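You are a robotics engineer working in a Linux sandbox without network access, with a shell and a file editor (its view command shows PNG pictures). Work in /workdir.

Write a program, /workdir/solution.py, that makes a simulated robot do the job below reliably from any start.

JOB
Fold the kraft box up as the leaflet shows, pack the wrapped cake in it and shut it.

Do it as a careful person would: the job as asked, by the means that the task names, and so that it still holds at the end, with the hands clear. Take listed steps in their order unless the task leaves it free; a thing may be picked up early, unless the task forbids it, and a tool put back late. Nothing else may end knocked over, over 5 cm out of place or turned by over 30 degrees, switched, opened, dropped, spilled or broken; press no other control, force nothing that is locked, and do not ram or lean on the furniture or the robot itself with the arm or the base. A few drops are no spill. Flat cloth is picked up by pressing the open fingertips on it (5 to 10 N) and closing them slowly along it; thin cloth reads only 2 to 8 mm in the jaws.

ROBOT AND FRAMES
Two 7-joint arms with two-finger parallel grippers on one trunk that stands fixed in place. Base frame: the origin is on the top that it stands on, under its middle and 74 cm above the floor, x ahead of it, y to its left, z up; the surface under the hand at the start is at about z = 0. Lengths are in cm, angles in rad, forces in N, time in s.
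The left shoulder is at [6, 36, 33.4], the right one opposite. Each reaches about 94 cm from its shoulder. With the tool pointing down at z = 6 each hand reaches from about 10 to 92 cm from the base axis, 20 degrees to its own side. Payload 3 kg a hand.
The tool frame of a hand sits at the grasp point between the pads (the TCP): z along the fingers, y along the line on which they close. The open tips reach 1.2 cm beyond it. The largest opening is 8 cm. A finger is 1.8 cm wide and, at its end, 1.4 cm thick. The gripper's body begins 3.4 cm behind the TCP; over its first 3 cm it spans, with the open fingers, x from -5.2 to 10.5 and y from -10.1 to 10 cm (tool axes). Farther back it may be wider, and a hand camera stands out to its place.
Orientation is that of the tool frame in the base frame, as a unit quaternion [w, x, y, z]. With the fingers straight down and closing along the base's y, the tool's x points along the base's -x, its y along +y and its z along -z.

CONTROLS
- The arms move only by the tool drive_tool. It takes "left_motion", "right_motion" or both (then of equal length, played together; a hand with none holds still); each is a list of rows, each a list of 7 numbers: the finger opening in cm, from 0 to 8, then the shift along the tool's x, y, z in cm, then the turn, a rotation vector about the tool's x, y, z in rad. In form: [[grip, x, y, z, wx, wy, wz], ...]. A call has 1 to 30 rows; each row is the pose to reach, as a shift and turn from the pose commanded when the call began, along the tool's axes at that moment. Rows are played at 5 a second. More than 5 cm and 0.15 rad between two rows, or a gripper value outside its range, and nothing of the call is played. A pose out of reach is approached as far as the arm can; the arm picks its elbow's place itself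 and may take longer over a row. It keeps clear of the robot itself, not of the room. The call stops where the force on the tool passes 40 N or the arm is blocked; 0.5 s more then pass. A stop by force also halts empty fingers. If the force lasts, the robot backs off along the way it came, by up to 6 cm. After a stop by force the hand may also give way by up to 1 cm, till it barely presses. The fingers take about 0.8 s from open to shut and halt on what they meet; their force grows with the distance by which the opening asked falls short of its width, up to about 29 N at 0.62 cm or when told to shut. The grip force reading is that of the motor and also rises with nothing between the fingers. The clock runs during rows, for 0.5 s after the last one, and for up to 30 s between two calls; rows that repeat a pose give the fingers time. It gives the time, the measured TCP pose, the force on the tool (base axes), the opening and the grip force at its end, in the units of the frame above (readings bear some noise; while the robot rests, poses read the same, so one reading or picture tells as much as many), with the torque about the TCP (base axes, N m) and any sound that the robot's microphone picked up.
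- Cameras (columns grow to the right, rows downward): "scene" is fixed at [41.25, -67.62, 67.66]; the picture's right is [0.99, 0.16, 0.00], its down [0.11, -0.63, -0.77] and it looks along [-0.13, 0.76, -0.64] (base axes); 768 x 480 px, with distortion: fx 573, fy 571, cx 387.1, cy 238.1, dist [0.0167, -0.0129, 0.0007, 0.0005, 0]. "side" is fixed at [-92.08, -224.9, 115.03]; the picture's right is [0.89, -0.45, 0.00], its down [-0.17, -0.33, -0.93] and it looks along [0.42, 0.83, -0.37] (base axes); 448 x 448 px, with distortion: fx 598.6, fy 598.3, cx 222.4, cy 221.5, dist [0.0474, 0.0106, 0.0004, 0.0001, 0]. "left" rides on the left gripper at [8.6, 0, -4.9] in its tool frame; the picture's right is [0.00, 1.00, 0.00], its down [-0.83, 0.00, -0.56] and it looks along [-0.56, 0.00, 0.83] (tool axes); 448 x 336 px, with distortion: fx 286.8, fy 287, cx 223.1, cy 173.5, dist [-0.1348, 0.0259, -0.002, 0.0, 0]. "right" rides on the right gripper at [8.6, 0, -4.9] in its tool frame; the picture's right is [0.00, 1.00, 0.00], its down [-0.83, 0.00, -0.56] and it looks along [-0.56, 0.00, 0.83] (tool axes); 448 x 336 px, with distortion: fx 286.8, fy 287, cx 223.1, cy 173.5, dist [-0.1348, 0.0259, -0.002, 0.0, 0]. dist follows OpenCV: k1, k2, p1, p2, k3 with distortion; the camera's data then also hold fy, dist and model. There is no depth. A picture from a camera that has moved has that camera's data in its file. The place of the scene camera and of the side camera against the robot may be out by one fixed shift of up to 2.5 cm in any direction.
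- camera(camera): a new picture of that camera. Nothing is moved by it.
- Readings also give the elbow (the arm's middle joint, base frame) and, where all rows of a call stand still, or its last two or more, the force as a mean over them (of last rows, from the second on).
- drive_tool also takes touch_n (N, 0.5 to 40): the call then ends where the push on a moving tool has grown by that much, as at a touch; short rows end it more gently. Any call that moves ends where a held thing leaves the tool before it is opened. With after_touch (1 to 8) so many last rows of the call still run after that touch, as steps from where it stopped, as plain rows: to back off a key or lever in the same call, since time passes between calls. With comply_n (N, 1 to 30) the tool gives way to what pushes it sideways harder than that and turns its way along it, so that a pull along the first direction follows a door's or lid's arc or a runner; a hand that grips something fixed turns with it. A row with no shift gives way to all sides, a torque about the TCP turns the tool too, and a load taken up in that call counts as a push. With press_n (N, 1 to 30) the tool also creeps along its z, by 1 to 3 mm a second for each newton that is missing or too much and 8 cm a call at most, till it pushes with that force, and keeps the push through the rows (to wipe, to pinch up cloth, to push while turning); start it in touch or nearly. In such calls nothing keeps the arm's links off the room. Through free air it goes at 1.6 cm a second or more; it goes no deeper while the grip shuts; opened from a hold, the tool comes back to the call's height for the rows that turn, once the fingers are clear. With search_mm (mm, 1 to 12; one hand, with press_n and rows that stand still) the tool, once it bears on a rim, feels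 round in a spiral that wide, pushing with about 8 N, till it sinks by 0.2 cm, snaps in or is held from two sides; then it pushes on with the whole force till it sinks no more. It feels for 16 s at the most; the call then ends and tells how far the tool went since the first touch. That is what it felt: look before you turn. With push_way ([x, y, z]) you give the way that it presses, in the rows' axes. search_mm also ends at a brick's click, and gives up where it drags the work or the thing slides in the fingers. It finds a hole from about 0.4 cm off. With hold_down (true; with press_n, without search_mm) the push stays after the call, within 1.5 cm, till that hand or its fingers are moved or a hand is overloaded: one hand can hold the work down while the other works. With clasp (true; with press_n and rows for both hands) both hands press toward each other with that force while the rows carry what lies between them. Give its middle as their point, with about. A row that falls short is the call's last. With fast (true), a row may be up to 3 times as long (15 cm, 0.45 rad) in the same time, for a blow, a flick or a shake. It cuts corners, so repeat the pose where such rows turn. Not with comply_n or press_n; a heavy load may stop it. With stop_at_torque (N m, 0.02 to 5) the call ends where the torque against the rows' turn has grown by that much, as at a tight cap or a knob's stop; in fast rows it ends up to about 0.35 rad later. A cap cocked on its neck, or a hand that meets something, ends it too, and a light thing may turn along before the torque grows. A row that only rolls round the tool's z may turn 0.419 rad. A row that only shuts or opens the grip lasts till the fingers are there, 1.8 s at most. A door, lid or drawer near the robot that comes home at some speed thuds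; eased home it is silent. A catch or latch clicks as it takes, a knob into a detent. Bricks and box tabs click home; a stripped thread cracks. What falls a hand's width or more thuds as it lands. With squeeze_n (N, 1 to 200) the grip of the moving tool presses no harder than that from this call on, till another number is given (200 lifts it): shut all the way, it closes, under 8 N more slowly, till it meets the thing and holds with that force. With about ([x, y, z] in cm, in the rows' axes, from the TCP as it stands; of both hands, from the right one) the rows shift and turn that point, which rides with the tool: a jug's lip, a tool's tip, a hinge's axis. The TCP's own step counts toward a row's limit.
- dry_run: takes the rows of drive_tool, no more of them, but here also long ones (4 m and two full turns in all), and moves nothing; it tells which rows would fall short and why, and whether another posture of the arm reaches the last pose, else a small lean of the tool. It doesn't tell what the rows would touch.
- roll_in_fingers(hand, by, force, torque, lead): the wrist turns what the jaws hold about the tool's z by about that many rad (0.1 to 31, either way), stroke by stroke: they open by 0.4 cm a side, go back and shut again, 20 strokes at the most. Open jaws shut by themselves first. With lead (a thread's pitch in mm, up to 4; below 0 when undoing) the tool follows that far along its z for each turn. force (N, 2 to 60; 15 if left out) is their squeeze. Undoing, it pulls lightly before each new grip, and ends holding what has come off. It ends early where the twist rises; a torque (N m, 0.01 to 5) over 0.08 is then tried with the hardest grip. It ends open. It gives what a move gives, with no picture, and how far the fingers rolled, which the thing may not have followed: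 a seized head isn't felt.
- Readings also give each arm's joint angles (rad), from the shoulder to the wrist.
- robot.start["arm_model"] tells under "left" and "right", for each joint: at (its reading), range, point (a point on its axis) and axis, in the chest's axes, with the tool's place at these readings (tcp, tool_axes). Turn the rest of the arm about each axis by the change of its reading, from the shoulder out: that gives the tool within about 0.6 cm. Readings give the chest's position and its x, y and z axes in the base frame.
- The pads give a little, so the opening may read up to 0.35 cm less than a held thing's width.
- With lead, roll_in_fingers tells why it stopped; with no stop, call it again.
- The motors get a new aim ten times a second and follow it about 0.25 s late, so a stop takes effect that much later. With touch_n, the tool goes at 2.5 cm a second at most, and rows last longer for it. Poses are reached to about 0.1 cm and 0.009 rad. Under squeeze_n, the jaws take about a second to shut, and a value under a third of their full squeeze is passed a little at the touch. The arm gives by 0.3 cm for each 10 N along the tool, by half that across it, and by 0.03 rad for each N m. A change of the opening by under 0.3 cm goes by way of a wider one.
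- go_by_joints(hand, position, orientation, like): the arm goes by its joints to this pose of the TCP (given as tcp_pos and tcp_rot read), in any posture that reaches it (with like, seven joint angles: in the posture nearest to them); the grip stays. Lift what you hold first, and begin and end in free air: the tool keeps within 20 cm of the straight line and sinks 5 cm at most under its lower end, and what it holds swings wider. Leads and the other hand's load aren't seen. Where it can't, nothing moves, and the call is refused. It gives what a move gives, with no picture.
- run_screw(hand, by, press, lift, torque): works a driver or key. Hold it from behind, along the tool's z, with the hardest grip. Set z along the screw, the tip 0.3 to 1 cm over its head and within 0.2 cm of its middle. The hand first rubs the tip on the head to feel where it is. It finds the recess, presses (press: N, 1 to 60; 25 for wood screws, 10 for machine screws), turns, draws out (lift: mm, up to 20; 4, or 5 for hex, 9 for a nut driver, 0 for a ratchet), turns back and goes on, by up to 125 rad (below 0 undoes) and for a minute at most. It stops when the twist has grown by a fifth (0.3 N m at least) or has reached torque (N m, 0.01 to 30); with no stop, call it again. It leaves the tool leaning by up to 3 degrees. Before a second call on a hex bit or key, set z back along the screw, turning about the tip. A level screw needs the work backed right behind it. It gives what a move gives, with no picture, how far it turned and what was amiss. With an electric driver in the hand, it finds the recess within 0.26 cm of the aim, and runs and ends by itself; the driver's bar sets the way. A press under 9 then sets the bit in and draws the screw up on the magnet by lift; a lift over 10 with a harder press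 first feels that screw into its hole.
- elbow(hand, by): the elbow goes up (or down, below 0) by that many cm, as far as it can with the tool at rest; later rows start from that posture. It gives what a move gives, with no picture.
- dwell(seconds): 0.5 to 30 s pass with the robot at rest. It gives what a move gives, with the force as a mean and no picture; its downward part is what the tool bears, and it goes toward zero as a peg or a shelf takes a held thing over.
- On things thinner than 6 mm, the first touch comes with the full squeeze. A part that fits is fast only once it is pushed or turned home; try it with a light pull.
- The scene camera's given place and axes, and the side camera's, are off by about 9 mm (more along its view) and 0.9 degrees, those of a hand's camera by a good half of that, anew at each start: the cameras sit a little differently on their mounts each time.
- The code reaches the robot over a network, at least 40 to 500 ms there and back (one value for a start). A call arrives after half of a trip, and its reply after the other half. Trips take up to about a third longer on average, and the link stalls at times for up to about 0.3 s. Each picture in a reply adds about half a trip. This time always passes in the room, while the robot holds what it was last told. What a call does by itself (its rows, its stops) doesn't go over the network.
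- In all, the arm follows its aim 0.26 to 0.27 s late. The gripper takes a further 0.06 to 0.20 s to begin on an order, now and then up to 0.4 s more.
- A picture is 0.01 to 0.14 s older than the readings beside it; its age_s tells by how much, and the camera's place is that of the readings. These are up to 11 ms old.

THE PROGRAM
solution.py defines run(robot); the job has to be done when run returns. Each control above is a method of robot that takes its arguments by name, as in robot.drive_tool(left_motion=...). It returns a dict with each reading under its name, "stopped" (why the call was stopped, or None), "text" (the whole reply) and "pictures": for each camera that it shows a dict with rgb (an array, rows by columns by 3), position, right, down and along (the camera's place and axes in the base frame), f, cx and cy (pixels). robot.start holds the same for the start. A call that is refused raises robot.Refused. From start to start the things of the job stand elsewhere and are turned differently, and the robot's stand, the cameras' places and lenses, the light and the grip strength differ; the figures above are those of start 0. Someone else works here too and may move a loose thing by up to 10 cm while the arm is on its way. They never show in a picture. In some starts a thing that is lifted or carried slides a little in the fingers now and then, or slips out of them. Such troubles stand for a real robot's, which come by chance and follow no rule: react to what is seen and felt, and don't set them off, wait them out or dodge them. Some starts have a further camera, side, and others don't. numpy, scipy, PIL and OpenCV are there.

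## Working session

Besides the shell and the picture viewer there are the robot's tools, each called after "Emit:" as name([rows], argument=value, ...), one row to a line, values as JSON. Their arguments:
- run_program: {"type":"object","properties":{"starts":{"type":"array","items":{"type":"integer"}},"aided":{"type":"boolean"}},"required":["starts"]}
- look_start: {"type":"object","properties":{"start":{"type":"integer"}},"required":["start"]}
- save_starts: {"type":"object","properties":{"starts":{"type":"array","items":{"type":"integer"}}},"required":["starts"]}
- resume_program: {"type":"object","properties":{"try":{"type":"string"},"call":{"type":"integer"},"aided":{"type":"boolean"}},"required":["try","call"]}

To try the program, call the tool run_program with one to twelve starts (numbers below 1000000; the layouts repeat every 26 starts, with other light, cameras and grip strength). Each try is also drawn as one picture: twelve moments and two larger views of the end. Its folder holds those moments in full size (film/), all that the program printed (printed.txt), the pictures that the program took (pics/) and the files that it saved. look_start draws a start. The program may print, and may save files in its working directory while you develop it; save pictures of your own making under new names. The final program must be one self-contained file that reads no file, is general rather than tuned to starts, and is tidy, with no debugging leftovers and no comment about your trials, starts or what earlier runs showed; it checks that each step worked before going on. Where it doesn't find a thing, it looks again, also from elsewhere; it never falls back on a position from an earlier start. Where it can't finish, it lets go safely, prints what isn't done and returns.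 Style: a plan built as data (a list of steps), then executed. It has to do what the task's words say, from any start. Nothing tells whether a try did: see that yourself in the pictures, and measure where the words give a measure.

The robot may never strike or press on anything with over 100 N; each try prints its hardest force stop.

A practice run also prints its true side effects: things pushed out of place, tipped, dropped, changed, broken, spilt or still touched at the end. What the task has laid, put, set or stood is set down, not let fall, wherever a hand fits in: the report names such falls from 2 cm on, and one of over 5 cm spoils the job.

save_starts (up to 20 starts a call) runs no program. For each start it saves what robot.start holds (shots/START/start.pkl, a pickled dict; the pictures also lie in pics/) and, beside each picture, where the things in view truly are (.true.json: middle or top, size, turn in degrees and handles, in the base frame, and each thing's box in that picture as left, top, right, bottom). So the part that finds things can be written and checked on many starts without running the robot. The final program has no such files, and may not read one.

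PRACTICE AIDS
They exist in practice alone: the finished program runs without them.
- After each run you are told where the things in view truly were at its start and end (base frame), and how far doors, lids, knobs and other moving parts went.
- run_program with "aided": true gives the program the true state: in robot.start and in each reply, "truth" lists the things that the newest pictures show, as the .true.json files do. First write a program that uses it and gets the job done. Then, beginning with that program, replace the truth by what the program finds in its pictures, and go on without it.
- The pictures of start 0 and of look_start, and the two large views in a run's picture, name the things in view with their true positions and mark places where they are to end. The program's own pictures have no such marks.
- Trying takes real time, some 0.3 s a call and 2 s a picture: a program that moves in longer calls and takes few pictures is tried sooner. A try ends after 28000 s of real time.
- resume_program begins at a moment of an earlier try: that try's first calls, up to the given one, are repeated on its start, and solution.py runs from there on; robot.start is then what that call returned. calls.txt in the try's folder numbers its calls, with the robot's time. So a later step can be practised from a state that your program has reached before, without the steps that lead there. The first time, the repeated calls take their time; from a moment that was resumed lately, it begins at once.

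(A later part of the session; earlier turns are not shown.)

```bash
cd /workdir; cat src/g_run.py
```

```text
# ---------------------------------------------------------------- doing the job

class Job:
    """The state of the work: the room, the box's place and creases, and what the hands hold."""

    def __init__(self, robot):
        self.rig, self.cameras = Rig(robot), {hand: Camera() for hand in SIDE}
        self.room, self.state = Room(), {}
        self.place = self.anchor = None  # where the box was seen, and where the hand that holds it takes it to be
        self.held = self.carrying = None  # (hand, grasp) on the box, and (hand, grip) on the cake
        self.random = np.random.default_rng(0)

    def world(self, way, place=None):
        return *posed(self.place if place is None else place, *way[:2]), way[2]

    def angles(self):
        pinched = self.held and self.held[1] not in PRESSES
        return {**self.state, **(while_held(self.state, self.held[1][0]) if pinched else {})}

    def card(self):
        return cKDTree(-99 * UP[None] if self.place is None else placed(self.place, card_points(self.state, self.angles())))

    def arms(self):
        return {hand: self.rig.spheres(hand) for hand in SIDE}

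    def free_hands(self):
        return [hand for hand in SIDE if hand != (self.held or self.carrying or [None])[0]]

    def check_grip(self, hand, what, least=0.08):
        if self.rig.measured(hand)[2] < least:
            raise Failed(f'{what} is not between the fingers')

    # ---- free moves

    def path_room(self, hand, corners, card):
        """Room along straight runs in joint space."""
        q = np.concatenate([np.linspace(a, b, 3 + int(norm(b - a) / 0.12)) for a, b in zip(corners, corners[1:])])
        p, R, S = forward(hand, q)
        radii = RADII.copy()
        if self.carrying and self.carrying[0] == hand:
            S[:, :2] = (p + (CAKE_GRIP - 2) * R[..., 2])[:, None] + vec(4.5, -4.5)[:, None] * R[:, None, :, 0]
            radii[:2] = 3.3
        gap = np.minimum.reduce([body_gap(S, SIDE[hand]), self.room.things_gap(S), card.query(S)[0] - 0.5, S[..., 2]]) - radii
        return np.minimum(gap[:, :-2].min(-1), arm_gap(S, self.rig.spheres(OTHER[hand])) - 1)

    def travel(self, hand, way):
        """Bring a free hand to a waypoint in the base frame, clear of everything."""
        q0, q1, card = self.rig.reading(hand, 'joint angles'), posture(hand, *way[:2])[0], self.card()

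        def stop(p, R):
            q, spare, _ = posture(hand, p, R)
            return [q] if spare > 0 else []

        def clear(p, R, by):
            return stop(p + by * (self.random.random() * UP - R[:, 2]), R)

        def detour():
            p, R, _ = forward(hand, (q0 + self.random.random() * (q1 - q0))[None] * [1, 1, 0, 1, 1, 1, 1])
            return stop(p[0] + self.random.normal(0, 7, 3) + 9 * UP, R[0])

        def routes():
            yield []
            for n in range(400):
                rise, drop = (clear(p, R, self.random.uniform(2, 8)) for p, R, _ in (self.rig.measured(hand), way))
                yield [rise, drop, rise + drop][n % 3] if n < 9 else detour() if n < 30 else rise + detour() + drop

        best = -np.inf, None
        for n, stops in enumerate(routes()):
            room = self.path_room(hand, [q0, *stops, q1], card)
            score = room.min() - min(2.5, room[0], room[-1])
            if score > best[0]:
                best = score, stops, room.min()
            if best[0] > -0.3 - n / 150:
                break
        else:
            raise Failed('there is no clear way for an arm')
        DEBUG.log('   travel', hand, 'stops', len(best[1]), 'score %.1f room %.1f' % (best[0], best[2]), n)
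        for q in [*best[1], q1]:
            self.rig.jump(hand, q)
        if abs(self.rig.aim[hand][2] - way[2]) > 0.01:
            self.rig.go({hand: [way]})

    def park(self, *hands):
        for hand in hands:
            way = park_way(hand)
            if norm(self.rig.measured(hand)[0] - way[0]) > 1:
                self.travel(hand, (*way[:2], self.rig.aim[hand][2]))

    # ---- looking

    def snap(self, hand):
        picture = self.rig.call('camera', camera=hand)['pictures'][hand]
        DEBUG.view(self, hand, picture)
        fingers = [finger_spheres(*self.rig.measured(h)) for h in SIDE]
        return View(self.cameras[hand], picture, np.concatenate([blockers(self.arms(), hand), *fingers]))

    def look(self, hands, points, distances=(28, 36), earlier=()):
        """Take a picture from where a hand sees most of the points, from a new side and without a long way."""
        arms, card, options = self.arms(), self.card(), []
        p, R = map(np.array, zip(*viewpoints(points.mean(0), distances)))
        for hand in hands:
            room, S, q = self.room.arm_room(hand, p, R)
            room = np.minimum.reduce([room, arm_gap(S, arms[OTHER[hand]], RADII + SWAY), (card.query(S)[0] - RADII).min(-1) - 1])
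            way = norm(q - self.rig.reading(hand, 'joint angles'), axis=1)
            for i in np.flatnonzero((room > 2) & (p[:, 0] > 6)):
                seen = in_sight(p[i], R[i], points, blockers({**arms, hand: S[i]}, hand)).mean()
                novel = min([norm(rotvec(view.axes.T @ R[i] @ LENS)) for view in earlier], default=0)
                options.append((seen - 0.03 * way[i] + 0.25 * min(novel, 1.6), hand, i))
        if not options:
            raise Failed('there is no free place to look from')
        _, hand, i = max(options)
        self.travel(hand, (p[i], R[i], 8))
        return self.snap(hand)

    def leave_start(self):
        """Lift the hands over anything that may stand on the table, and draw them in."""
        S = np.concatenate(list(self.arms().values()))[:, :2]
        self.room = Room(np.minimum(self.room.low, S.min(0) - 6), np.maximum(self.room.high, S.max(0) + 6))
        self.rig.go({hand: [(vec(*p[:2], max(p[2], 32)), R, 8)] for hand, (p, R, _) in self.rig.aim.items()})
        self.park(*sorted(SIDE, key=lambda hand: norm(self.rig.aim[hand][0] - park_way(hand)[0])))
        self.room = Room()

    def survey(self):
        """Look over the whole table, and find the blank, the things and the walls."""
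        self.leave_start()
        patch = np.array([(x, y, 0) for x in range(-20, 21, 8) for y in range(-20, 21, 8)])
        strip = np.array([(x, y, 0) for x in range(0, 25, 2) for y in range(-64, 65, 2)])
        seen = {}
        for _ in range(3):
            DEBUG.tag = 'survey'
            for hand, s in SIDE.items():
                for centre in ((50, 14 * s, 6), (14, 62 * s, 0), (18, 14 * s, 0), (-22, 14 * s, 6)):
                    seen[centre] = self.look([hand], patch + centre, (34, 42, 52, 65), [seen[centre]] if centre in seen else [])
                self.park(hand)
                self.cameras[hand].table = np.nanpercentile([view.at(view.warmth, strip) for view in list(seen.values())[-4:]], 35)
            views = list(seen.values())
            place, sure = search(views, card_pattern({}), vec(12, 0, 0), (24, 36, np.pi), (3, 3, rad(12)))
            blank = placed(place, card_pattern({})[0])
            if sure > 0.45 and (room := map_room(views, blank)):
                self.room, self.place = room, place
                self.calibrate()
                self.room = map_room(views, blank) or room
                DEBUG.room(self)
                return
        raise Failed('the blank, the tray and the leaflet were not all found')

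    def calibrate(self):
        """Look at the blank from three sides with each hand, to learn how the cameras sit."""
        DEBUG.tag = 'calib'
        for _ in range(3):
            views = []
            for hand in SIDE:
                for n, distances in enumerate(((34, 42), (28, 36), (22, 28))):
                    views.append(self.look([hand], placed(self.place, card_points({})), distances, views[len(views) - n:]))
                self.park(hand)
            place = search(views[3:], card_pattern({}), self.place, (14, 14, 0.7), (2, 2, rad(8)))[0]
            self.place, agreement = calibrate(views, list(self.cameras.values()), place)
            DEBUG.judge(self, 'calib', dict(agreement=agreement))
            if agreement > 0.8:
                return
        raise Failed('the blank was not seen clearly')

    def find_box(self, outcome=None):
        """Look at the box until its model fits; tells whether the outcome of a fold fits better than the creases before it."""
        DEBUG.tag = 'find'
        rivals = [self.angles()] + ([{**self.angles(), **outcome}] if outcome else [])
        views = []
        for distances in ((28, 36), (28, 36), (40, 50), (40, 50)):
            views = views[-1:] + [self.look(self.free_hands(), placed(self.place, card_points(*rivals)), distances, views)]
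            fits = [dict(fit_box(views, place, angles), outcome=angles is not rivals[0]) for angles in rivals
                    for place in (self.place, search(views, card_pattern(angles), self.place, (14, 14, 0.7), (2, 2, rad(8)))[0])]
            best = max(fits, key=lambda found: found['covered'])
            DEBUG.fits(self, fits, best)
            if best['agreement'] > 0.6 and best['spread'] @ [1, 1, 12] < 0.6:
                return self.adopt(best, outcome if best['outcome'] else {})
        DEBUG.excuse('the box was not seen clearly')
        return self.adopt(best, outcome if best['outcome'] else {})

    def adopt(self, found, outcome):
        """Take over the place of a fit, and the angles of the free flaps that are yet to be grasped."""
        self.place = found['place']
        self.state.update(outcome or {})
        for name, angle in self.state.items():
            loose = name in ('front', 'back', 'lid', 'tuck') and not self.held
            if loose or name[0] in ('front ear', 'back ear') and angle < 65:
                self.state[name] = round(found['angles'][name])
        DEBUG.judge(self, DEBUG.tag, found)
        return bool(outcome)

    def glance(self, hand):
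        """Check from close by that the box is still where it was seen."""
        DEBUG.tag = 'glance'
        found = fit_box([self.snap(hand)], self.place, self.angles(), (0.4, 0.4, 0.015))
        DEBUG.fits(self, [found], found)
        DEBUG.judge(self, 'glance', found)

    def find_cake(self):
        """Look at the cake and its tray until the cake's model fits."""
        DEBUG.tag = 'cake'
        things, views = self.room.things, []
        for distances in ((24, 32), (28, 36), (40, 50), (40, 50)):
            place = things['cake'][0]
            views = views[-1:] + [self.look(self.free_hands(), placed(place, ring(8, 11, 3)), distances, views)]
            tray, sure = search(views, TRAY_PATTERN, things['tray'][0], (14, 14, np.pi / 2), (2, 2, rad(15)))
            if sure > 0.5:
                things['tray'] = fit_block(views, TRAY, [np.r_[tray, 0]], 0, -1)[0], TRAY
            guesses = place, things['tray'][0], search(views, CAKE_PATTERN, place, (24, 24, np.pi / 2), (1.5, 1.5, rad(15)))[0]
            place, agreement = fit_block(views, CAKE, [np.r_[guess, self.floor(guess)] for guess in guesses], 0, 1)
            DEBUG.cake(place, agreement)
            if agreement > 0.65:
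                things['cake'] = place, CAKE + self.floor(place) * UP
                return
        raise Failed('the cake was not found')

    def floor(self, place):
        """The height of what the cake would stand on at a place."""
        return TRAY_FLOOR * (block_gap(place * [1, 1, 0], *self.room.things['tray']) < 0)

    # ---- holding and sliding the box

    def press(self, hand, way, force, stay=True):
        self.rig.go({hand: [shifted(way, 0.7 * UP)]})
        self.rig.resync(hand)
        self.rig.play({hand: [shifted(way, -0.4 * UP)]}, step=0.2, touch_n=4)
        self.bear(hand, force, stay, 1)

    def bear(self, hand, force, stay=True, rows=8):
        down = (self.rig.aim[hand][1].T @ -UP).tolist()
        self.rig.play({hand: [self.rig.aim[hand]] * rows}, press_n=force, push_way=down, hold_down=stay)
        self.rig.resync(hand)

    def take(self, hand, grasp):
        wide = 0 if grasp in PRESSES else 3 if grasp[0] == 'front' and 'cake' in self.state else 5
        first = press_way(*grasp) if grasp in PRESSES else pinch_path(self.state, grasp)[0]
        self.travel(hand, self.world(backed(first, 7, wide)))
        self.glance(hand)
        self.held, self.anchor = (hand, grasp), self.place
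        if grasp in PRESSES:
            return self.press(hand, self.world(first), 7, stay=False)
        first, *path = map(self.world, pinch_path(self.state, grasp))
        self.rig.go({hand: [shifted(first, 0, wide)]})
        self.rig.go({hand: [first]}, squeeze_n=4)
        DEBUG.state(self, 'take1', hand)
        self.check_grip(hand, 'the flap')
        self.rig.go({hand: path}, step=1)
        self.rig.settle(hand, path[-1])
        self.rig.go({hand: path[-1:]}, squeeze_n=200)
        DEBUG.state(self, 'take3', hand)
        self.check_grip(hand, 'the flap')

    def release(self):
        if self.held:
            (hand, grasp), self.held = self.held, None
            if grasp not in PRESSES:
                path = [self.world(way, self.anchor) for way in pinch_path(self.state, grasp)[:0:-1]]
                self.rig.go({hand: path + [shifted(path[-1], 0, 2 if 'cake' in self.state else 4)] * 3})
            self.rig.go({hand: [backed(self.rig.aim[hand], 7)]})

    def slide(self, hand, grasp, places):
        """Take the box if it is not held like that yet, and lead it through the places."""
        if self.held != (hand, grasp):
            self.release()
            self.park(OTHER[hand])
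            self.take(hand, grasp)
        if len(places) > 1:
            self.park(OTHER[hand])
            way = grasp_way(self.state, grasp)
            if grasp in PRESSES:
                way = shifted(way, (self.rig.aim[hand][0][2] - way[0][2]) * UP)
                path = [self.world(way, self.anchor + 1.15 * (place - places[0])) for place in places[1:]]
                self.rig.go({hand: path}, step=0.8, press_n=7, push_way=(path[0][1].T @ -UP).tolist())
                self.rig.resync(hand)
            else:
                self.rig.go({hand: [self.world(way, place) for place in places[1:]]})
                self.check_grip(hand, 'the flap')
            self.place = self.anchor = places[-1]
        DEBUG.state(self, 'slid')

    def arrange(self, jobs, workers=SIDE):
        """Slide the box to where one of the jobs can be done, and take the hold that it needs."""
        for n in range(8):
            routes = Routes(self.room, self.place, self.state, self.held)
            job, worker, legs, spare = choose(routes, jobs(), 1 + n ** 2, workers)
            DEBUG.log('==', worker, job['choice'], 'spare %.1f' % spare, [(g, (p[-1] * [1, 1, 57.3]).round()) for g, p in legs])
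            legs = [(grasp, places) for grasp, places in legs if len(places) > 1 or job['grasp'] and grasp == legs[-1][0]]
            if not legs or legs[0][0] == self.held and len(legs) == len(legs[0][1]) == 1:
                break
            for k, (grasp, places) in enumerate(legs):
                if k:
                    self.release()
                    self.find_box()
                self.slide(*grasp, places)
                if grasp[1] in PRESSES:
                    break
            if not job['grasp']:
                self.release()
            self.find_box()
            if job['grasp'] and norm((self.place - self.anchor) * [1, 1, 12]) < 1 + n:
                break
        if not job['grasp']:
            self.release()
            self.park(*SIDE)
        return next((fresh for fresh in jobs() if fresh['choice'] == job['choice']), job), worker

    # ---- the cake

    def cake_way(self, grip, place):
        return shifted(self.world(cake_grip(*grip), place), self.floor(place) * UP)

    def pick_cake(self, hand, grip):
        way = self.cake_way(grip, self.room.things['cake'][0])
        self.park(OTHER[hand])
        self.travel(hand, backed(way, 7))
        DEBUG.tag = 'cake glance'
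        self.snap(hand)
        self.rig.go({hand: [way]})
        self.rig.go({hand: [shifted(way, 0, 0)]}, squeeze_n=14)
        DEBUG.state(self, 'cake', hand)
        self.check_grip(hand, 'the cake', 4)
        self.carrying = hand, grip, self.room.things['cake'][0]
        self.room = self.room.without_cake()
        self.rig.go({hand: [shifted(way, 3 * UP, 0)]}, step=1)
        self.check_grip(hand, 'the cake', 4)

    def put_cake(self, place):
        hand, grip, _ = self.carrying
        way = shifted(self.cake_way(grip, place), 0, 0)
        self.travel(hand, shifted(way, 3.5 * UP))
        self.act('touch', {hand: [shifted(way, 1 * UP), shifted(way, -0.8 * UP)]}, force=4)
        self.act('open', {hand: [shifted(way, 0, 8)]})
        self.room.things['cake'] = place, CAKE + self.floor(place) * UP
        self.rig.go({hand: [backed(self.rig.aim[hand], 7)]})

    def pack(self, jobs):
        def best(hands, slanted=False):
            return best_grip(self.room.without_cake(), self.card(), self.room.things['cake'][0], hands, slanted)

        job, hand = self.arrange(jobs, [hand for hand in SIDE if best([hand])[0] > 1] or SIDE)
        self.find_cake()
        if best([hand])[0] < 1:
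            _, first, grip = best(SIDE, True)
            place = resting_place(self.room.without_cake(), self.card(), self.room.things['cake'][0], first, grip, hand)
            DEBUG.log('shift cake', first, grip, place * [1, 1, 57.3])
            self.pick_cake(first, grip)
            self.put_cake(place)
            self.find_cake()
        self.pick_cake(*best([hand])[1:])
        self.execute(job, hand)

    # ---- folds

    def execute(self, job, worker, first=0):
        hands = {'work': worker, 'hold': OTHER[worker]}
        for k, (kind, paths, options) in list(enumerate(job['moves']))[first:]:
            DEBUG.mark(self, (job['choice'], worker, k))
            places = {'work': self.place, 'hold': self.anchor if self.held else self.place}
            paths = {hands[role]: [self.world(way, places[role]) for way in path] for role, path in paths.items()}
            self.act(kind, paths, **options)
            DEBUG.state(self, kind, next(iter(paths), worker))
        if self.held:
            self.check_grip(self.held[0], 'the flap')
        DEBUG.tag = 'after'
        self.find_box(job['after'])
        self.state.update(job['after'])

    def act(self, kind, paths, seconds=0, force=0, step=4.0):
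        hand, path = next(iter(paths.items()), (None, None))
        if kind == 'enter':
            self.travel(hand, path[0])
            self.glance(hand)
        elif kind == 'go':
            self.rig.go(paths, step=step)
        elif kind == 'carry':
            self.rig.go(paths)
            self.check_grip(hand, 'the ear')
        elif kind == 'settle':
            for way in path:
                self.rig.settle(hand, way)
        elif kind == 'press':
            self.press(hand, path[0], 27)
        elif kind == 'bear':
            self.bear(hand, force, False)
        elif kind == 'lift':
            self.rig.go({hand: [shifted(self.rig.aim[hand], 2.5 * UP)] * 2})
            self.rig.resync(hand)
        elif kind == 'pinch':
            self.rig.go({hand: [shifted(path[0], 0, self.rig.aim[hand][2])]}, step=1)
            self.rig.go(paths, squeeze_n=force)
            self.check_grip(hand, 'the ear')
        elif kind == 'touch':
            self.rig.play(paths, step=0.25, touch_n=force)
        elif kind == 'open':
            self.rig.resync(hand)
            self.rig.go({hand: [shifted(self.rig.aim[hand], 0.05 * UP, path[0][2])]}, squeeze_n=200)
            self.carrying = None
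        elif kind == 'click':
            before = self.rig.clicks
            for force in (14, 20, 26):
                self.rig.go({hand: [shifted(path[0], 0.2 * UP, 0.1)] * 4}, squeeze_n=200)
                DEBUG.state(self, 'squeezed', hand)
                self.rig.go({hand: [path[0]] * 2})
                self.rig.play({hand: [shifted(path[0], -1.3 * UP)]}, step=0.15, touch_n=force)
                self.rig.resync(hand)
                if self.rig.clicks >= before + 2:
                    break
            if self.rig.clicks == before:
                raise Failed('the tabs did not click')
        elif kind == 'wait':
            self.rig.call('dwell', seconds=seconds)

    def let_go(self):
        """Put down or let go of whatever is held, and draw the hands back."""
        if self.carrying:
            self.put_cake(self.carrying[2])
        for hand in self.free_hands():
            self.rig.resync(hand)
            way = self.rig.aim[hand]
            if way[0][2] < 16:
                self.rig.play({hand: [shifted(way, 0, max(way[2], 2.5))] * 3 + [backed(way, 7, max(way[2], 2.5))]}, squeeze_n=200)
        self.release()

    def perform(self, build, *choices):
        """Do a step of the plan as often as it is needed, and try again where it fails."""
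        def jobs():
            return variants(build, self.state, *choices)

        failures = 0
        while jobs():
            DEBUG.mark(self)
            DEBUG.log('CK', DEBUG.n, build.__name__)
            try:
                if build is lower_cake:
                    self.pack(jobs)
                else:
                    self.execute(*self.arrange(jobs))
            except Failed as trouble:
                DEBUG.failed(self, trouble)
                failures += 1
                if failures > 2:
                    raise
                self.let_go()
                self.find_box()


TUCK_HOLDS = PINCHES['tuck']
PLAN = [
    ('lift the tuck flap and the front wall', lift_flap, ('tuck', 'front'), (-4, 0, 4), BOTH, (0, 50, -50), BOTH, (10, 25)),
    ('raise the front and back walls', raise_walls, TUCK_HOLDS, (-3.5, 3.5), BOTH),
    ('turn the four ears in', turn_ear, TUCK_HOLDS, ('front', 'back'), BOTH, BOTH),
    ('roll the side walls over the ears', roll_side, TUCK_HOLDS, BOTH, BOTH),
    ('pack the cake', lower_cake, BOTH),
    ("fold the lid's wings", fold_wing, TUCK_HOLDS, BOTH, BOTH),
    ('shut the lid', shut_lid, BOTH)]
```

```bash
cd /workdir; cat src/x_dev.py t_a.py mk2.py sm.py lg.sh ed.py v6.py; cat chain.py; cat vb.py vw.py
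```

```text
import builtins, pickle
SHORT={'front wall':'F','back wall':'B','left front ear':'lfe','right front ear':'rfe','left back ear':'lbe','right back ear':'rbe','left outer wall':'lo','left wall top':'lt','left inner wall':'li','right outer wall':'ro','right wall top':'rt','right inner wall':'ri','lid':'L','left lid wing':'lw','right lid wing':'rw','tuck flap':'T'}
class Stop(Exception): pass
class Debug:
    def __init__(s): s.cheat=False; s.fails=0; s.patience=3; s.f=None; s.T={}; s.fresh={}; s.n=0; s.pics=True; s.M=[]; s.CK={}; s.step=0; s.Q=[]; s.V=[]; s.tag=''
    def log(s,*a):
        if s.f is None: s.f=open('log.txt','w')
        builtins.print(*a,file=s.f,flush=True)
    def reply(s,r,count=1):
        s.n+=count
        if 'left_tcp_pos' in r: s.Q=s.Q[-1:]+[{h:list(r[h+'_joint angles']) for h in SIDE}]
        tr=r.get('truth') or []
        s.fresh={x['name']:x for x in (tr['things'] if isinstance(tr,dict) else tr)}; s.T.update(s.fresh)
        for l in r.get('text','').split('\n'):
            if l and 'as much as was asked' not in l and not l.startswith(('left_','right_','chest','time_s','right joints','left joints','truth','picture','stops so','hardest press','taken')): s.log('   !!',l[:200])
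    def motion(s,rig,m,o):
        if rig.last['stopped'] and 'touch' not in rig.last['stopped'] or 'out of reach' in rig.last['text']: s.log('   ??',s.gaps(s.Q[-1]))
        s.M.append((s.n,s.Q,m,o)); pickle.dump(s.M,open('motions.pkl','wb'))
    def mark(s,job,mid=None):
        d={k:v for k,v in job.__dict__.items() if k not in('rig','room','cameras')}
        s.CK[s.n]=pickle.dumps((d,{h:c.__dict__ for h,c in job.cameras.items()},None,job.rig.aim,job.room.__dict__,s.step,mid)); pickle.dump(s.CK,open('ck.pkl','wb'))
    def gaps(s,q):
        A={h:forward(h,np.array(q[h])[None])[2][0] for h in SIDE}
        d=norm(A['left'][:,None]-A['right'],axis=-1)-RADII[:,None]-RADII; i,j=np.unravel_index(d.argmin(),d.shape); out='arms %.1f %d/%d'%(d.min(),i,j)
        for h in SIDE:
            g=(body_gap(A[h],SIDE[h])-RADII)[:-2]; out+=' | %s body %.1f #%d at %s q %s'%(h[0],g.min(),g.argmin(),A[h][g.argmin()].round(),np.round(q[h],2))
        return out
    def truth_angles(s): return {NAME[SHORT[n[10:]]]:x['now'] for n,x in s.fresh.items() if n[10:] in SHORT}
    def err(s,p):
        if 'kraft box' not in s.fresh: return None
        t=true_place(s.T); return np.r_[(yawed(t[2]).T@(p-t))[:2],np.degrees(wrap(p[2]-t[2]))].round(2)
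    def fits(s,job,fits,best):
        s.log('    fits',s.tag,*['%s%.0f/%.2f'%('*'*(f is best),f['covered']/100,f['agreement']) for f in fits],'sd',(best['spread']*[1,1,57]).round(2),'err',s.err(best['place']),
              ' '.join('%s%+.0f'%(KEY[n],best['angles'][n]-a) for n,a in s.truth_angles().items() if abs(best['angles'][n]-a)>6))
    def judge(s,job,tag,found):
        if tag=='calib': s.log('    calib %.2f'%found['agreement'],s.err(job.place))
        if s.cheat and 'kraft box' in s.fresh:
            job.place=true_place(s.T)
            for n,a in s.truth_angles().items():
                if n in job.state and (n in('front','back','lid','tuck') and not job.held or n[0] in('front ear','back ear') and job.state[n]<65): job.state[n]=round(a)
    def excuse(s,t):
        s.log('EXCUSED',t)
        if not s.cheat: raise Failed(t)
    def room(s,job):
        r=job.room; s.log('room',r.low.round(),r.high.round(),np.round(r.edges),{k:(p*[1,1,57.3]).round(1).tolist() for k,(p,_) in r.things.items()})
    def cake(s,p,q):
        t=s.fresh.get('wrapped cake'); s.log('    cake %.2f'%q,t and np.r_[p[:2]-t['centre'][:2],(np.degrees(p[2])-t['yaw']+90)%180-90].round(2))
    def failed(s,job,t):
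        s.log('FAILED',t); s.fails+=1
        if s.fails>s.patience: raise Stop()
    def view(s,job,hand,picture,tag=None):
        s.V.append(dict(n=s.n,step=s.step,tag=tag or s.tag,hand=hand,pic={k:(cv2.imencode('.png',v)[1] if k=='rgb' else v) for k,v in picture.items()},last={k:v for k,v in job.rig.last.items() if k.startswith(('left_','right_'))},fresh=dict(s.fresh),T=dict(s.T),place=job.place,state=dict(job.state),held=job.held,angles=job.angles(),cams={h:dict(c.__dict__) for h,c in job.cameras.items()}))
        with open('views.pkl','ab') as f: pickle.dump(s.V.pop(),f)
    def angles(s): return ' '.join('%s=%.0f'%(SHORT[n[10:]],x['now']) for n,x in sorted(s.fresh.items()) if n[10:] in SHORT and abs(x['now'])>0.7)
    def state(s,job,tag,h=None):
        h=h or (job.held[0] if job.held else 'left'); Z=yawed(job.place[2]).T; g=job.rig; e=s.err(job.place)
        b=s.fresh.get('kraft box')
        s.log('%3d %-6s'%(s.n,tag),h[0],(Z@(g.measured(h)[0]-job.place*[1,1,0])).round(1),'F',(Z@g.reading(h,'contact_force')).round(0),'g=%.2f'%g.measured(h)[2],'|',s.angles(),('box %s t%s'%(e.round(1),b.get('tilt')) if b else ''),'t=%.0f'%g.last['time_s'],'q3',*['%.2f'%g.reading(k,'joint angles')[2] for k in SIDE],'gap %.1f'%arm_gap(*[posture(k,*g.measured(k)[:2])[2] for k in SIDE]),'real %.1f'%arm_gap(*[g.spheres(k) for k in SIDE]),'dev',*['%.1f'%norm(g.spheres(k)-posture(k,*g.measured(k)[:2])[2],axis=1).max() for k in SIDE])
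    def look(s,job,h=None):
        if s.pics:
            for c in ([h] if h else ['scene']): job.rig.call('camera',camera=c)
            if not h: s.log('  ALL',' '.join('%s=%.0f'%(SHORT[n[10:]],x['now']) for n,x in sorted(s.T.items()) if n[10:] in SHORT and abs(x['now'])>0.7))
DEBUG=Debug()
def true_place(T):
    t=T['kraft box']; c=vec(*t['centre'][:2],0); yaw=rad(t['yaw']); best=0
    for n,at in (('lid',None),('tuck flap',None),('back wall',(0,HALF_V)),('front wall',(0,-HALF_V))):
        x=T.get('kraft box '+n)
        if x and at is None and abs(x['pivot'][2]-0.1)<0.06 and n in [k[10:] for k in DEBUG.fresh]:
            d=vec(*x['pivot'])-c
            if norm(d)>best: best=norm(d); y2=np.arctan2(d[1],d[0])-np.pi/2
    if best and abs(wrap(y2-yaw))<0.02: yaw=y2
    return c+yaw*UP
NAME={'F':'front','B':'back','L':'lid','T':'tuck',**{a+b:(n,s) for a,s in (('l',-1),('r',1)) for b,n in (('fe','front ear'),('be','back ear'),('w','wing'),('o','outer'),('t','top'),('i','inner'))}}
KEY={v:k for k,v in NAME.items()}
import base64,os,traceback
def run(robot):
    DEBUG.reply(robot.start,0); job=Job(robot); first=0; mid=None; DEBUG.cheat=CHEAT
    try:
        if CK:
            d,cams,_,job.rig.aim,room,first,mid=pickle.loads(base64.b64decode(CK[0])); DEBUG.n=CK[1]; job.__dict__.update(d)
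            for h in SIDE: job.cameras[h].__dict__.update(cams[h])
            job.room.__dict__.update(room); DEBUG.state(job,'resume')
        else: job.survey()
        for k,(name,*step) in list(enumerate(PLAN))[first:]:
            DEBUG.step=k
            if mid: job.execute(dict(step[0](job.state,*mid[0]),choice=mid[0]),mid[1],mid[2] if CK[2] is None else CK[2]); mid=None
            job.perform(*step)
        DEBUG.log('DONE'); job.park(*SIDE)
    except (Failed,Stop) as e: DEBUG.log('GAVE UP',e)
    except Exception: DEBUG.log('CRASH',traceback.format_exc())
    DEBUG.log('  ALL',' '.join('%s=%.0f'%(SHORT[n[10:]],x['now']) for n,x in sorted(DEBUG.T.items()) if n[10:] in SHORT and abs(x['now'])>0.7))
import sys,glob,base64,pickle
# mk2.py main.py [run call [move index]]
s=''.join(open(f).read() for f in sorted(glob.glob('src/[a-x]_*.py')))+'\n'
a=sys.argv[2:]; ck=None
if a:
    C=pickle.load(open(glob.glob('runs/%s*/ck.pkl'%a[0].replace(':','_start'))[0],'rb')); n=int(a[1])
    if n not in C: print(sorted(C))
    print(pickle.loads(C[n])[5:]); ck=base64.b64encode(C[n]).decode(),n,int(a[2]) if a[2:] else None
import os
s+='CHEAT=%r\n'%bool(os.environ.get('CHEAT'))+'CK=%r\n'%(ck,)+open(sys.argv[1]).read()
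open('solution.py','w').write(s); compile(s,'solution.py','exec')
import sys,glob,re,os
# sm.py [run] : failures per start, with the lines before
n=sys.argv[1] if sys.argv[1:] else sorted(os.listdir('runs'))[-1][:3]; ctx=int(sys.argv[2]) if sys.argv[2:] else 1
for d in sorted(glob.glob('runs/%s_*'%n)):
    L=[re.sub(r' q3 .*| +(?= )|np.float64|np.int64','',l.rstrip()) for l in open(d+'/log.txt')]; step=''; print('##',d[9:],len(L),'lines')
    for i,l in enumerate(L):
        if l.startswith('CK'): step=l
        if l.startswith(('FAILED','GAVE','CRASH','DONE','EXCUSED')):
            print(' ',i+1,step,'>',l[:150])
            if l.startswith('CRASH'): print('     ',*L[-5:-1],sep='\n      ')
            elif l.startswith(('FAILED','GAVE UP ')) and l!='GAVE UP':
                for k in L[max(0,i-ctx):i]:
                    if not k.startswith('FAILED'): print('       ',k[:190])
        elif '!!' in l and re.search('leant|struck|knock|thud|touch(ed|es)|moved by|Someone',l): print(' ',i+1,step,l[:150])
#!/bin/bash
# lg.sh run:start range
sed -n "$2p" runs/${1/:/_start}/log.txt | sed 's/np.float64//g; s/np.int64//g; s/  */ /g; s/\([0-9]\)\.\([] ]\)/\1\2/g; s/ t=[0-9]*//; s/ t0 / /; s/hand out of reach, approached as far as the arm can//' | python3 -c "
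import sys,re
last={}
for l in sys.stdin:
    l=l.rstrip()
    if '|' in l:
        a,b=l.split('|',1); bx=b[b.index('box'):] if 'box' in b else b[b.index('q3'):]
        d=dict(re.findall(r'(\w+)=(-?\d+)',b)); ch=' '.join(k+'='+v for k,v in d.items() if abs(int(v)-int(last.get(k,0)))>2)
        for k,v in d.items():
            if abs(int(v)-int(last.get(k,0)))>2: last[k]=v
        l=a+'| '+ch+' '+(bx if '$3' else re.sub(' ?q3.*','',bx))
    print(l[:230])
"
def sub(f,a,b):
    s=open(f).read(); assert s.count(a)==1,(f,a,s.count(a)); open(f,'w').write(s.replace(a,b))
def between(f,a,b,new):
    s=open(f).read(); i=s.index(a); j=s.index(b,i+1) if b else len(s); open(f,'w').write(s[:i]+new+s[j:])
from vb import *
import re
for d in sorted(glob.glob('runs/%s_*'%sys.argv[1])):
    M=pickle.load(open(d+'/motions.pkl','rb')); L=open(d+'/log.txt').read().split('\n')
    for i,l in enumerate(L):
        if l.startswith('FAILED a hand') :
            prev=[int(m[1]) for k in L[:i] if (m:=re.match(r' *(\d+) \w',k) or re.match(r'CK (\d+)',k))][-1]
            for n,Q,m,o in [x for x in M if prev<x[0]<=prev+6][:2]: print(d[9:],L[i-1][60:100],n,list(m),DEBUG.gaps(Q[-1]))
from diag import *
N=int(sys.argv[1])
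for s in map(int,sys.argv[2:]):
    room,place=room_of(s); state={}; held=None; print('==',s,place[:2],np.degrees(place[2]).round()); T=time.process_time(); takes=0
    for b,*ch in PLAN[:N]:
        r=Routes(room,place,state,held); jobs=variants(b,state,*ch); name=b.__name__
        try: job,w,legs,place,spare=choose(r,jobs)
        except Failed: print(name,'NONE',np.isfinite(r.cost[0]).sum()); job=jobs[0]; state={**state,**job['after']}; held=None; continue
        takes+=sum(g!=held for g,p in legs)
        print('%-10s %-5s %s spare %.1f'%(name,w,np.r_[place[:2],np.degrees(wrap(place[2]))].round(),spare),job['choice'],[(g[0][0]+str(g[1][0])[0],len(p)) for g,p in legs],why(room,place,job,w,state) if spare<1.3 else '',flush=True)
        state={**state,**job['after']}; held=(OTHER[w],job['grasp']) if job['grasp'] else None
        if b is lower_cake: room=room.without_cake()
    print('takes',takes,'cpu %.0f'%(time.process_time()-T))
import sys,time,glob,warnings
from vw import *
warnings.simplefilter('ignore')
exec(''.join(open(f).read() for f in sorted(glob.glob('src/[a-x]_*.py'))).replace('def run(robot)','def _run(robot)'))
np.set_printoptions(suppress=True,precision=2,linewidth=170)
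def mkview(v,cams):
    L=v['last']; arms={h:forward(h,np.array(L[h+'_joint angles'])[None])[2][0] for h in SIDE}
    fs=[finger_spheres(vec(*L[h+'_tcp_pos']),Rotation.from_quat(np.roll(L[h+'_tcp_rot'],-1)).as_matrix(),L[h+'_gripper_width']) for h in SIDE]
    w=View(cams[v['hand']],v['pic'],np.concatenate([blockers(arms,v['hand']),*fs])); w.v=v; return w
def undist(w):
    p=w.v['pic']; lens=np.array([[w.f,0,p['cx']],[0,p['fy'],p['cy']],[0,0,1]]); ideal=np.array([[w.f,0,MIDDLE[0]],[0,w.f,MIDDLE[1]],[0,0,1]])
    im=cv2.remap(p['rgb'],*cv2.initUndistortRectifyMap(lens,vec(*p['dist']),None,ideal,CANVAS,cv2.CV_32FC1),cv2.INTER_LINEAR)
    m=np.isnan(w.warmth); im[m]=im[m]*[.6,.6,1]; return im
def draw(w,polys,col=(0,0,255),im=None,k=1):
    im=cv2.resize(undist(w),None,fx=k,fy=k,interpolation=cv2.INTER_CUBIC) if im is None else im
    for c in polys: cv2.polylines(im,[np.int32(np.clip((w.pixels(around(c,1))+.5)*k-.5,-1e4,1e4)*8)],True,col,1,cv2.LINE_AA,3)
    return im
def tplace(v):
    DEBUG.fresh=v['fresh']; return true_place(v['T'])
def pl(t): return vec(t['centre'][0],t['centre'][1],rad(t['yaw']))
D=vec(1,1,180/np.pi)
import pickle,glob,numpy as np,cv2
from vis import project
def views(path):
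    out=[]
    with open(path,'rb') as f:
        while 1:
            try: v=pickle.load(f)
            except EOFError: break
            v['pic']['rgb']=cv2.imdecode(v['pic']['rgb'],1); out.append(v)
    return out
def save(name,rgb): cv2.imwrite(name,np.ascontiguousarray(rgb[...,::-1]))
def sheet(ims,cols):
    h,w=ims[0].shape[:2]; ims=list(ims)+[0*ims[0]]*(-len(ims)%cols)
    return np.concatenate([np.concatenate(ims[i:i+cols],1) for i in range(0,len(ims),cols)])
```

```bash
cd /workdir; ls runs | tail -9; for s in 27; do grep -E '^CK|fits (find|after)|cake |EXCUS|FAILED' runs/062_start$s/log.txt | sed 's/  */ /g' | cut -c1-200; done
```

```text
061_start50
062_start26
062_start27
062_start28
062_start31
062_start36
062_start40
062_start45
062_start50
CK 45 lift_flap
 fits find 615/0.93 *615/0.93 sd [0.07 0.1 0.26] err [-0.03 -0.1 -0.28] 
 fits find 619/0.75 619/0.76 *633/0.94 633/0.94 sd [0.07 0.1 0.27] err [-0.05 -0.02 -0.13] 
CK 84 lift_flap
 fits find 763/0.96 *763/0.96 sd [0.05 0.06 0.15] err [0.03 0.04 0.09] 
 fits find 605/0.69 605/0.69 *631/0.93 631/0.93 sd [0.06 0.09 0.24] err [-0.06 0.03 0.01] 
CK 128 raise_walls
 fits find *558/0.96 558/0.95 sd [0.1 0.11 0.25] err [ 0. -0.08 -0.11] 
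 fits find 579/0.70 547/0.66 *585/0.88 584/0.88 sd [0.08 0.06 0.26] err [0.1 0.01 0.17] F+10 lfe-31 rfe-32
CK 160 turn_ear
 fits find *474/0.82 473/0.83 sd [0.07 0.1 0.31] err [-0.09 -0.01 0.22] F+11 lfe-32 rfe-31
 fits find 523/0.92 *523/0.92 sd [0.07 0.09 0.26] err [-0.01 -0.03 0.24] F+9
 fits find 512/0.95 512/0.95 512/0.95 *512/0.95 sd [0.07 0.08 0.3 ] err [-0.09 -0.05 0.11] F+7
CK 181 turn_ear
 fits find 632/0.95 *632/0.95 sd [0.06 0.07 0.17] err [ 0.06 -0.09 0.23] 
 fits find 599/0.90 599/0.90 *600/0.93 600/0.93 sd [0.07 0.07 0.16] err [-0.01 0.04 -0.02] rbe+7
CK 197 turn_ear
 fits find 634/0.94 *634/0.94 sd [0.06 0.07 0.15] err [-0.01 0.04 -0.19] 
 fits find *633/0.94 633/0.93 sd [0.06 0.07 0.16] err [-0.06 0.01 -0.16] 
 fits find 591/0.88 591/0.88 596/0.95 *596/0.95 sd [0.06 0.08 0.15] err [-0.1 -0.11 -0.12] 
CK 220 turn_ear
 fits find *586/0.95 586/0.95 sd [0.09 0.09 0.2 ] err [0.1 0.04 0.03] rbe+7
 fits find 612/0.88 *612/0.88 sd [0.05 0.08 0.18] err [-0.02 -0.11 -0.08] 
 fits find *599/0.95 599/0.95 sd [0.05 0.08 0.19] err [ 0.01 -0.14 -0.05] 
 fits find 588/0.88 588/0.88 *594/0.95 594/0.95 sd [0.06 0.07 0.15] err [-0.02 -0.05 0.15] 
CK 258 roll_side
 fits find 514/0.97 *514/0.97 sd [0.07 0.06 0.17] err [-0.01 -0.05 0.05] 
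FAILED the tabs did not click
 fits find *423/0.75 423/0.75 sd [0.08 0.07 0.26] err [-0.02 -0. 0.39] rbe-8 rt-75 ri-104 ro-90 rfe-8
CK 301 roll_side
 fits find *333/0.75 333/0.75 sd [0.1 0.07 0.26] err [-0.01 -0.1 -0.16] rbe-7 rt-75 ri-104 ro-90 rfe-9
 fits find 419/0.73 419/0.73 467/0.86 *467/0.86 sd [0.08 0.07 0.27] err [ 0.04 -0.21 0.29] 
CK 348 roll_side
 fits find *449/0.95 449/0.95 sd [0.07 0.08 0.28] err [-0.02 -0.06 0.19] 
 fits find 199/0.72 199/0.72 *330/0.95 330/0.95 sd [0.05 0.05 0.26] err [0.01 0.19 0.3 ] 
CK 385 lower_cake
 fits find *443/0.93 443/0.93 sd [0.13 0.14 0.25] err [-0. 0.13 -0.23] 
 cake 0.89 [ 0.09 -0.01 0.03]
shift cake right (0, -1, 27, 0) [ 39.3889159 -34.31083528 -90.97671386]
399 cake r [-75. -46.5 4.4] F [-0. -0. -1.] g=5.56 | B=86 lw=-2 lt=87 L=-86 rbe=90 ri=93 rw=-1 ro=90 rt=87 T=55 box [0. 0. 0.] t0 t=928 q3 0.00 0.21 gap 57.9 real 58.3 dev 0.1 4.1
 cake 0.78 [ 0.01 -0.01 -0.2 ]
412 cake l [-41.3 -44.5 4.1] F [-0. 1. 1.] g=5.57 | box [0. 0. 0.] t0 t=954 q3 0.01 0.00 gap 8.5 real 8.5 dev 0.2 0.1
 fits find *379/0.96 379/0.96 379/0.96 379/0.96 sd [0.07 0.08 0.25] err [ 0.03 0.23 -0.13] 
CK 423 fold_wing
 fits find *395/0.90 394/0.89 sd [0.1 0.05 0.26] err [0.08 0.07 0.1 ] 
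 fits find *362/0.94 362/0.94 sd [0.08 0.05 0.25] err [-0.11 -0. 0.17] 
 fits find 309/0.87 309/0.87 332/0.96 *332/0.97 sd [0.05 0.1 0.32] err [ 0.02 -0.11 0.09] 
CK 461 fold_wing
 fits find *345/0.96 345/0.96 sd [0.07 0.09 0.26] err [-0.1 0.15 -0.4 ] 
 fits find *340/0.91 340/0.91 sd [0.07 0.09 0.37] err [ 0.07 -0.04 -0.06] 
 fits find 544/0.80 544/0.79 593/0.93 *593/0.93 sd [0.11 0.11 0.27] err [-0.03 0.08 -0.13] 
CK 501 shut_lid
 fits find *297/0.96 297/0.96 sd [0.07 0.08 0.45] err [-0.08 0.25 0.47] 
 fits find 1/0.59 1/0.59 *167/0.96 167/0.96 sd [0.07 0.08 0.4 ] err [ 0.18 0.16 -0.33] 
```

```bash
cd /workdir; cat diag.py | cut -c1-260; cat lay.py | cut -c1-200 | head -40
```

```text
from feas import *
def why(room,place,job,worker,state):
    hands={'work':worker,'hold':OTHER[worker]}; P=place[None]; out={}
    def put(k,v): out[k]=min(out.get(k,99),round(float(v),1))
    pts=card_points(*job['states']); X=placed(P,pts)
    put('card/things',0.6+0.8*room.things_gap(X).min()); put('card/body',1+0.8*body_gap(X[:,pts[:,2]>0.5]).min(initial=99)); put('table',room.on_table(P,job['ground'])[0])
    for fr in key_frames(job['moves'],{'hold':grasp_way(state,job['grasp'])} if job['grasp'] else {}):
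        S=dict(room.parked)
        for r,w in fr.items():
            h=hands[r]; q,sp,s=posture(h,*posed(place,*w[:2])); S[h]=s
            m=np.minimum((q-LOWEST)*LEVER,(HIGHEST-q)*LEVER)
            put(r+(' q%d'%(m.argmin()+1) if m.min()<sp+1e-6 else ' swing'),sp)
            b=(body_gap(s,SIDE[h])-RADII)[:-2]; put(r+' body%d'%b.argmin(),b.min()); put(r+' things',(room.things_gap(s)-RADII).min())
        put('arms',arm_gap(S['left'],S['right'],RADII+SWAY))
    return {k:v for k,v in sorted(out.items(),key=lambda x:x[1]) if v<min(out.values())+1.2}
def draw(room,place,state,name,extra=()):
    im=np.full((700,900,3),255,np.uint8); px=lambda P:np.c_[450-5*np.atleast_2d(P)[:,1],420-5*np.atleast_2d(P)[:,0]].astype(np.int32)
    for s in (1,-1): cv2.circle(im,tuple(map(int,px(vec(6,36*s))[0])),46,(0,0,0))
    cv2.circle(im,(450,420),27,(0,0,0))
    for e in room.edges: cv2.line(im,(0,420-5*e),(900,420-5*e),(150,150,150))
    for pl_,sz,c in ((room.tray,TRAY,(0,150,0)),(room.leaflet,LEAFLET,(200,0,0))):
        cv2.polylines(im,[px(placed(pl_,np.pad(rect(-sz[0]/2,sz[0]/2,-sz[1]/2,sz[1]/2),((0,0),(0,1)))))],True,c)
    for p,c in ((place,(0,100,200)),*extra):
        for k in folded(state).values(): cv2.polylines(im,[px(placed(p,k))],True,c)
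    return im
if __name__=='__main__':
  ims=[]
  for s in map(int,sys.argv[1:]):
    room,place=room_of(s); state={'front':59,'tuck':63}
    G=np.stack(np.meshgrid(np.arange(-4,41,2.),np.arange(-31,31,2.),rad(np.arange(0,360,10)),indexing='ij'),-1).reshape(-1,3)
    jobs=variants(raise_walls,state,*PLAN[2][1:]); card=room.card_room(G,card_points(*jobs[0]['states'])); res=[]
    for job,w in product(jobs,SIDE):
        sp=room.fold_room(G,card,job,w,-1,state); i=sp.argmax(); res.append((sp[i],G[i],job,w))
    res.sort(key=lambda r:-r[0]); print('==',s)
    for sp,p,job,w in res[:4]: print('  %.1f'%sp,(p*[1,1,57.3]).round(),w,job['choice'],why(room,p,job,w,state))
    ims.append(draw(room,place,state,s,[(res[0][1],(0,0,255))])[100:600,100:800])
  while len(ims)%2: ims.append(0*ims[0])
  cv2.imwrite('pics/diag.png',np.vstack([np.hstack(ims[i:i+2]) for i in range(0,len(ims),2)]))
import json,glob,numpy as np,cv2,pickle
L={}
for s in range(26):
    T={}
    for f in glob.glob(f'shots/{s}/pics/*.true.json'):
        for t in json.load(open(f))['things']: T[t['name']]=t
    L[s]={k:(v['centre'],v.get('size'),v.get('yaw')) for k,v in T.items() if k in('kraft box','wrapped cake','cake tray','box leaflet','red t-shirt','yellow t-shirt')}
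pickle.dump(L,open('lay.pkl','wb'))
half=[(0,-13.3),(8.33,-13.1),(11.7,-12.9),(14,-11.5),(14,-6.3),(8.5,-6.2),(16.25,-6.1),(16.25,-5.7),(23.25,-5.7),(23.25,5.7),(16.25,5.7),(16.25,6.1),(8.5,6.2),(14,6.3),(14,11.5),(11.7,12.9),(8.33,13.1
OUT=np.array(half+[(-u,v) for u,v in half[::-1]])
if __name__=='__main__':
    k=2.0; W,H=int(110*k),int(150*k); S=np.full((H*4,W*7,3),255,np.uint8)
    for s in range(26):
        im=np.full((H,W,3),245,np.uint8); c=np.array(L[s]['wrapped cake'][0]); m=-np.sign(c[1])
        px=lambda P:np.int32(np.c_[(np.array(P)[:,0]+35)*k,(75-np.array(P)[:,1])*k])
        def poly(c,yaw,P,col):
            a=np.radians(yaw); R=np.array([[np.cos(a),-np.sin(a)],[np.sin(a),np.cos(a)]]); cv2.fillPoly(im,[px(np.array(P)@R.T+c[:2])],col)
        rect=lambda a,b:[(-a/2,-b/2),(a/2,-b/2),(a/2,b/2),(-a/2,b/2)]
        b=L[s]['kraft box']; poly(b[0],b[2],OUT,(110,170,220))
        t=L[s]['wrapped cake']; poly(t[0],t[2],rect(13,19),(60,140,40)); poly(t[0],t[2],rect(5.6,12.5),(20,60,140))
        if 'box leaflet' in L[s]: t=L[s]['box leaflet']; poly(t[0],t[2],rect(42,19.3),(160,160,160))
        for p,r in(((0,0),4.5),((6,36),8),((6,-36),8)): cv2.circle(im,tuple(map(int,px([p])[0])),int(r*k),(0,0,0),1)
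        for p in((6,36),(6,-36)): cv2.circle(im,tuple(map(int,px([p])[0])),int(29*k),(200,120,120),1)
        cv2.line(im,*map(tuple,px([(31,-75),(31,75)]).tolist()),(0,0,255),1)
        cv2.putText(im,str(s),(3,16),0,0.6,(0,0,0),2); im[-1]=0; im[:,-1]=0
        S[s//7*H:s//7*H+H,s%7*W:s%7*W+W]=im
    cv2.imwrite('/tmp/a.png',S)
```

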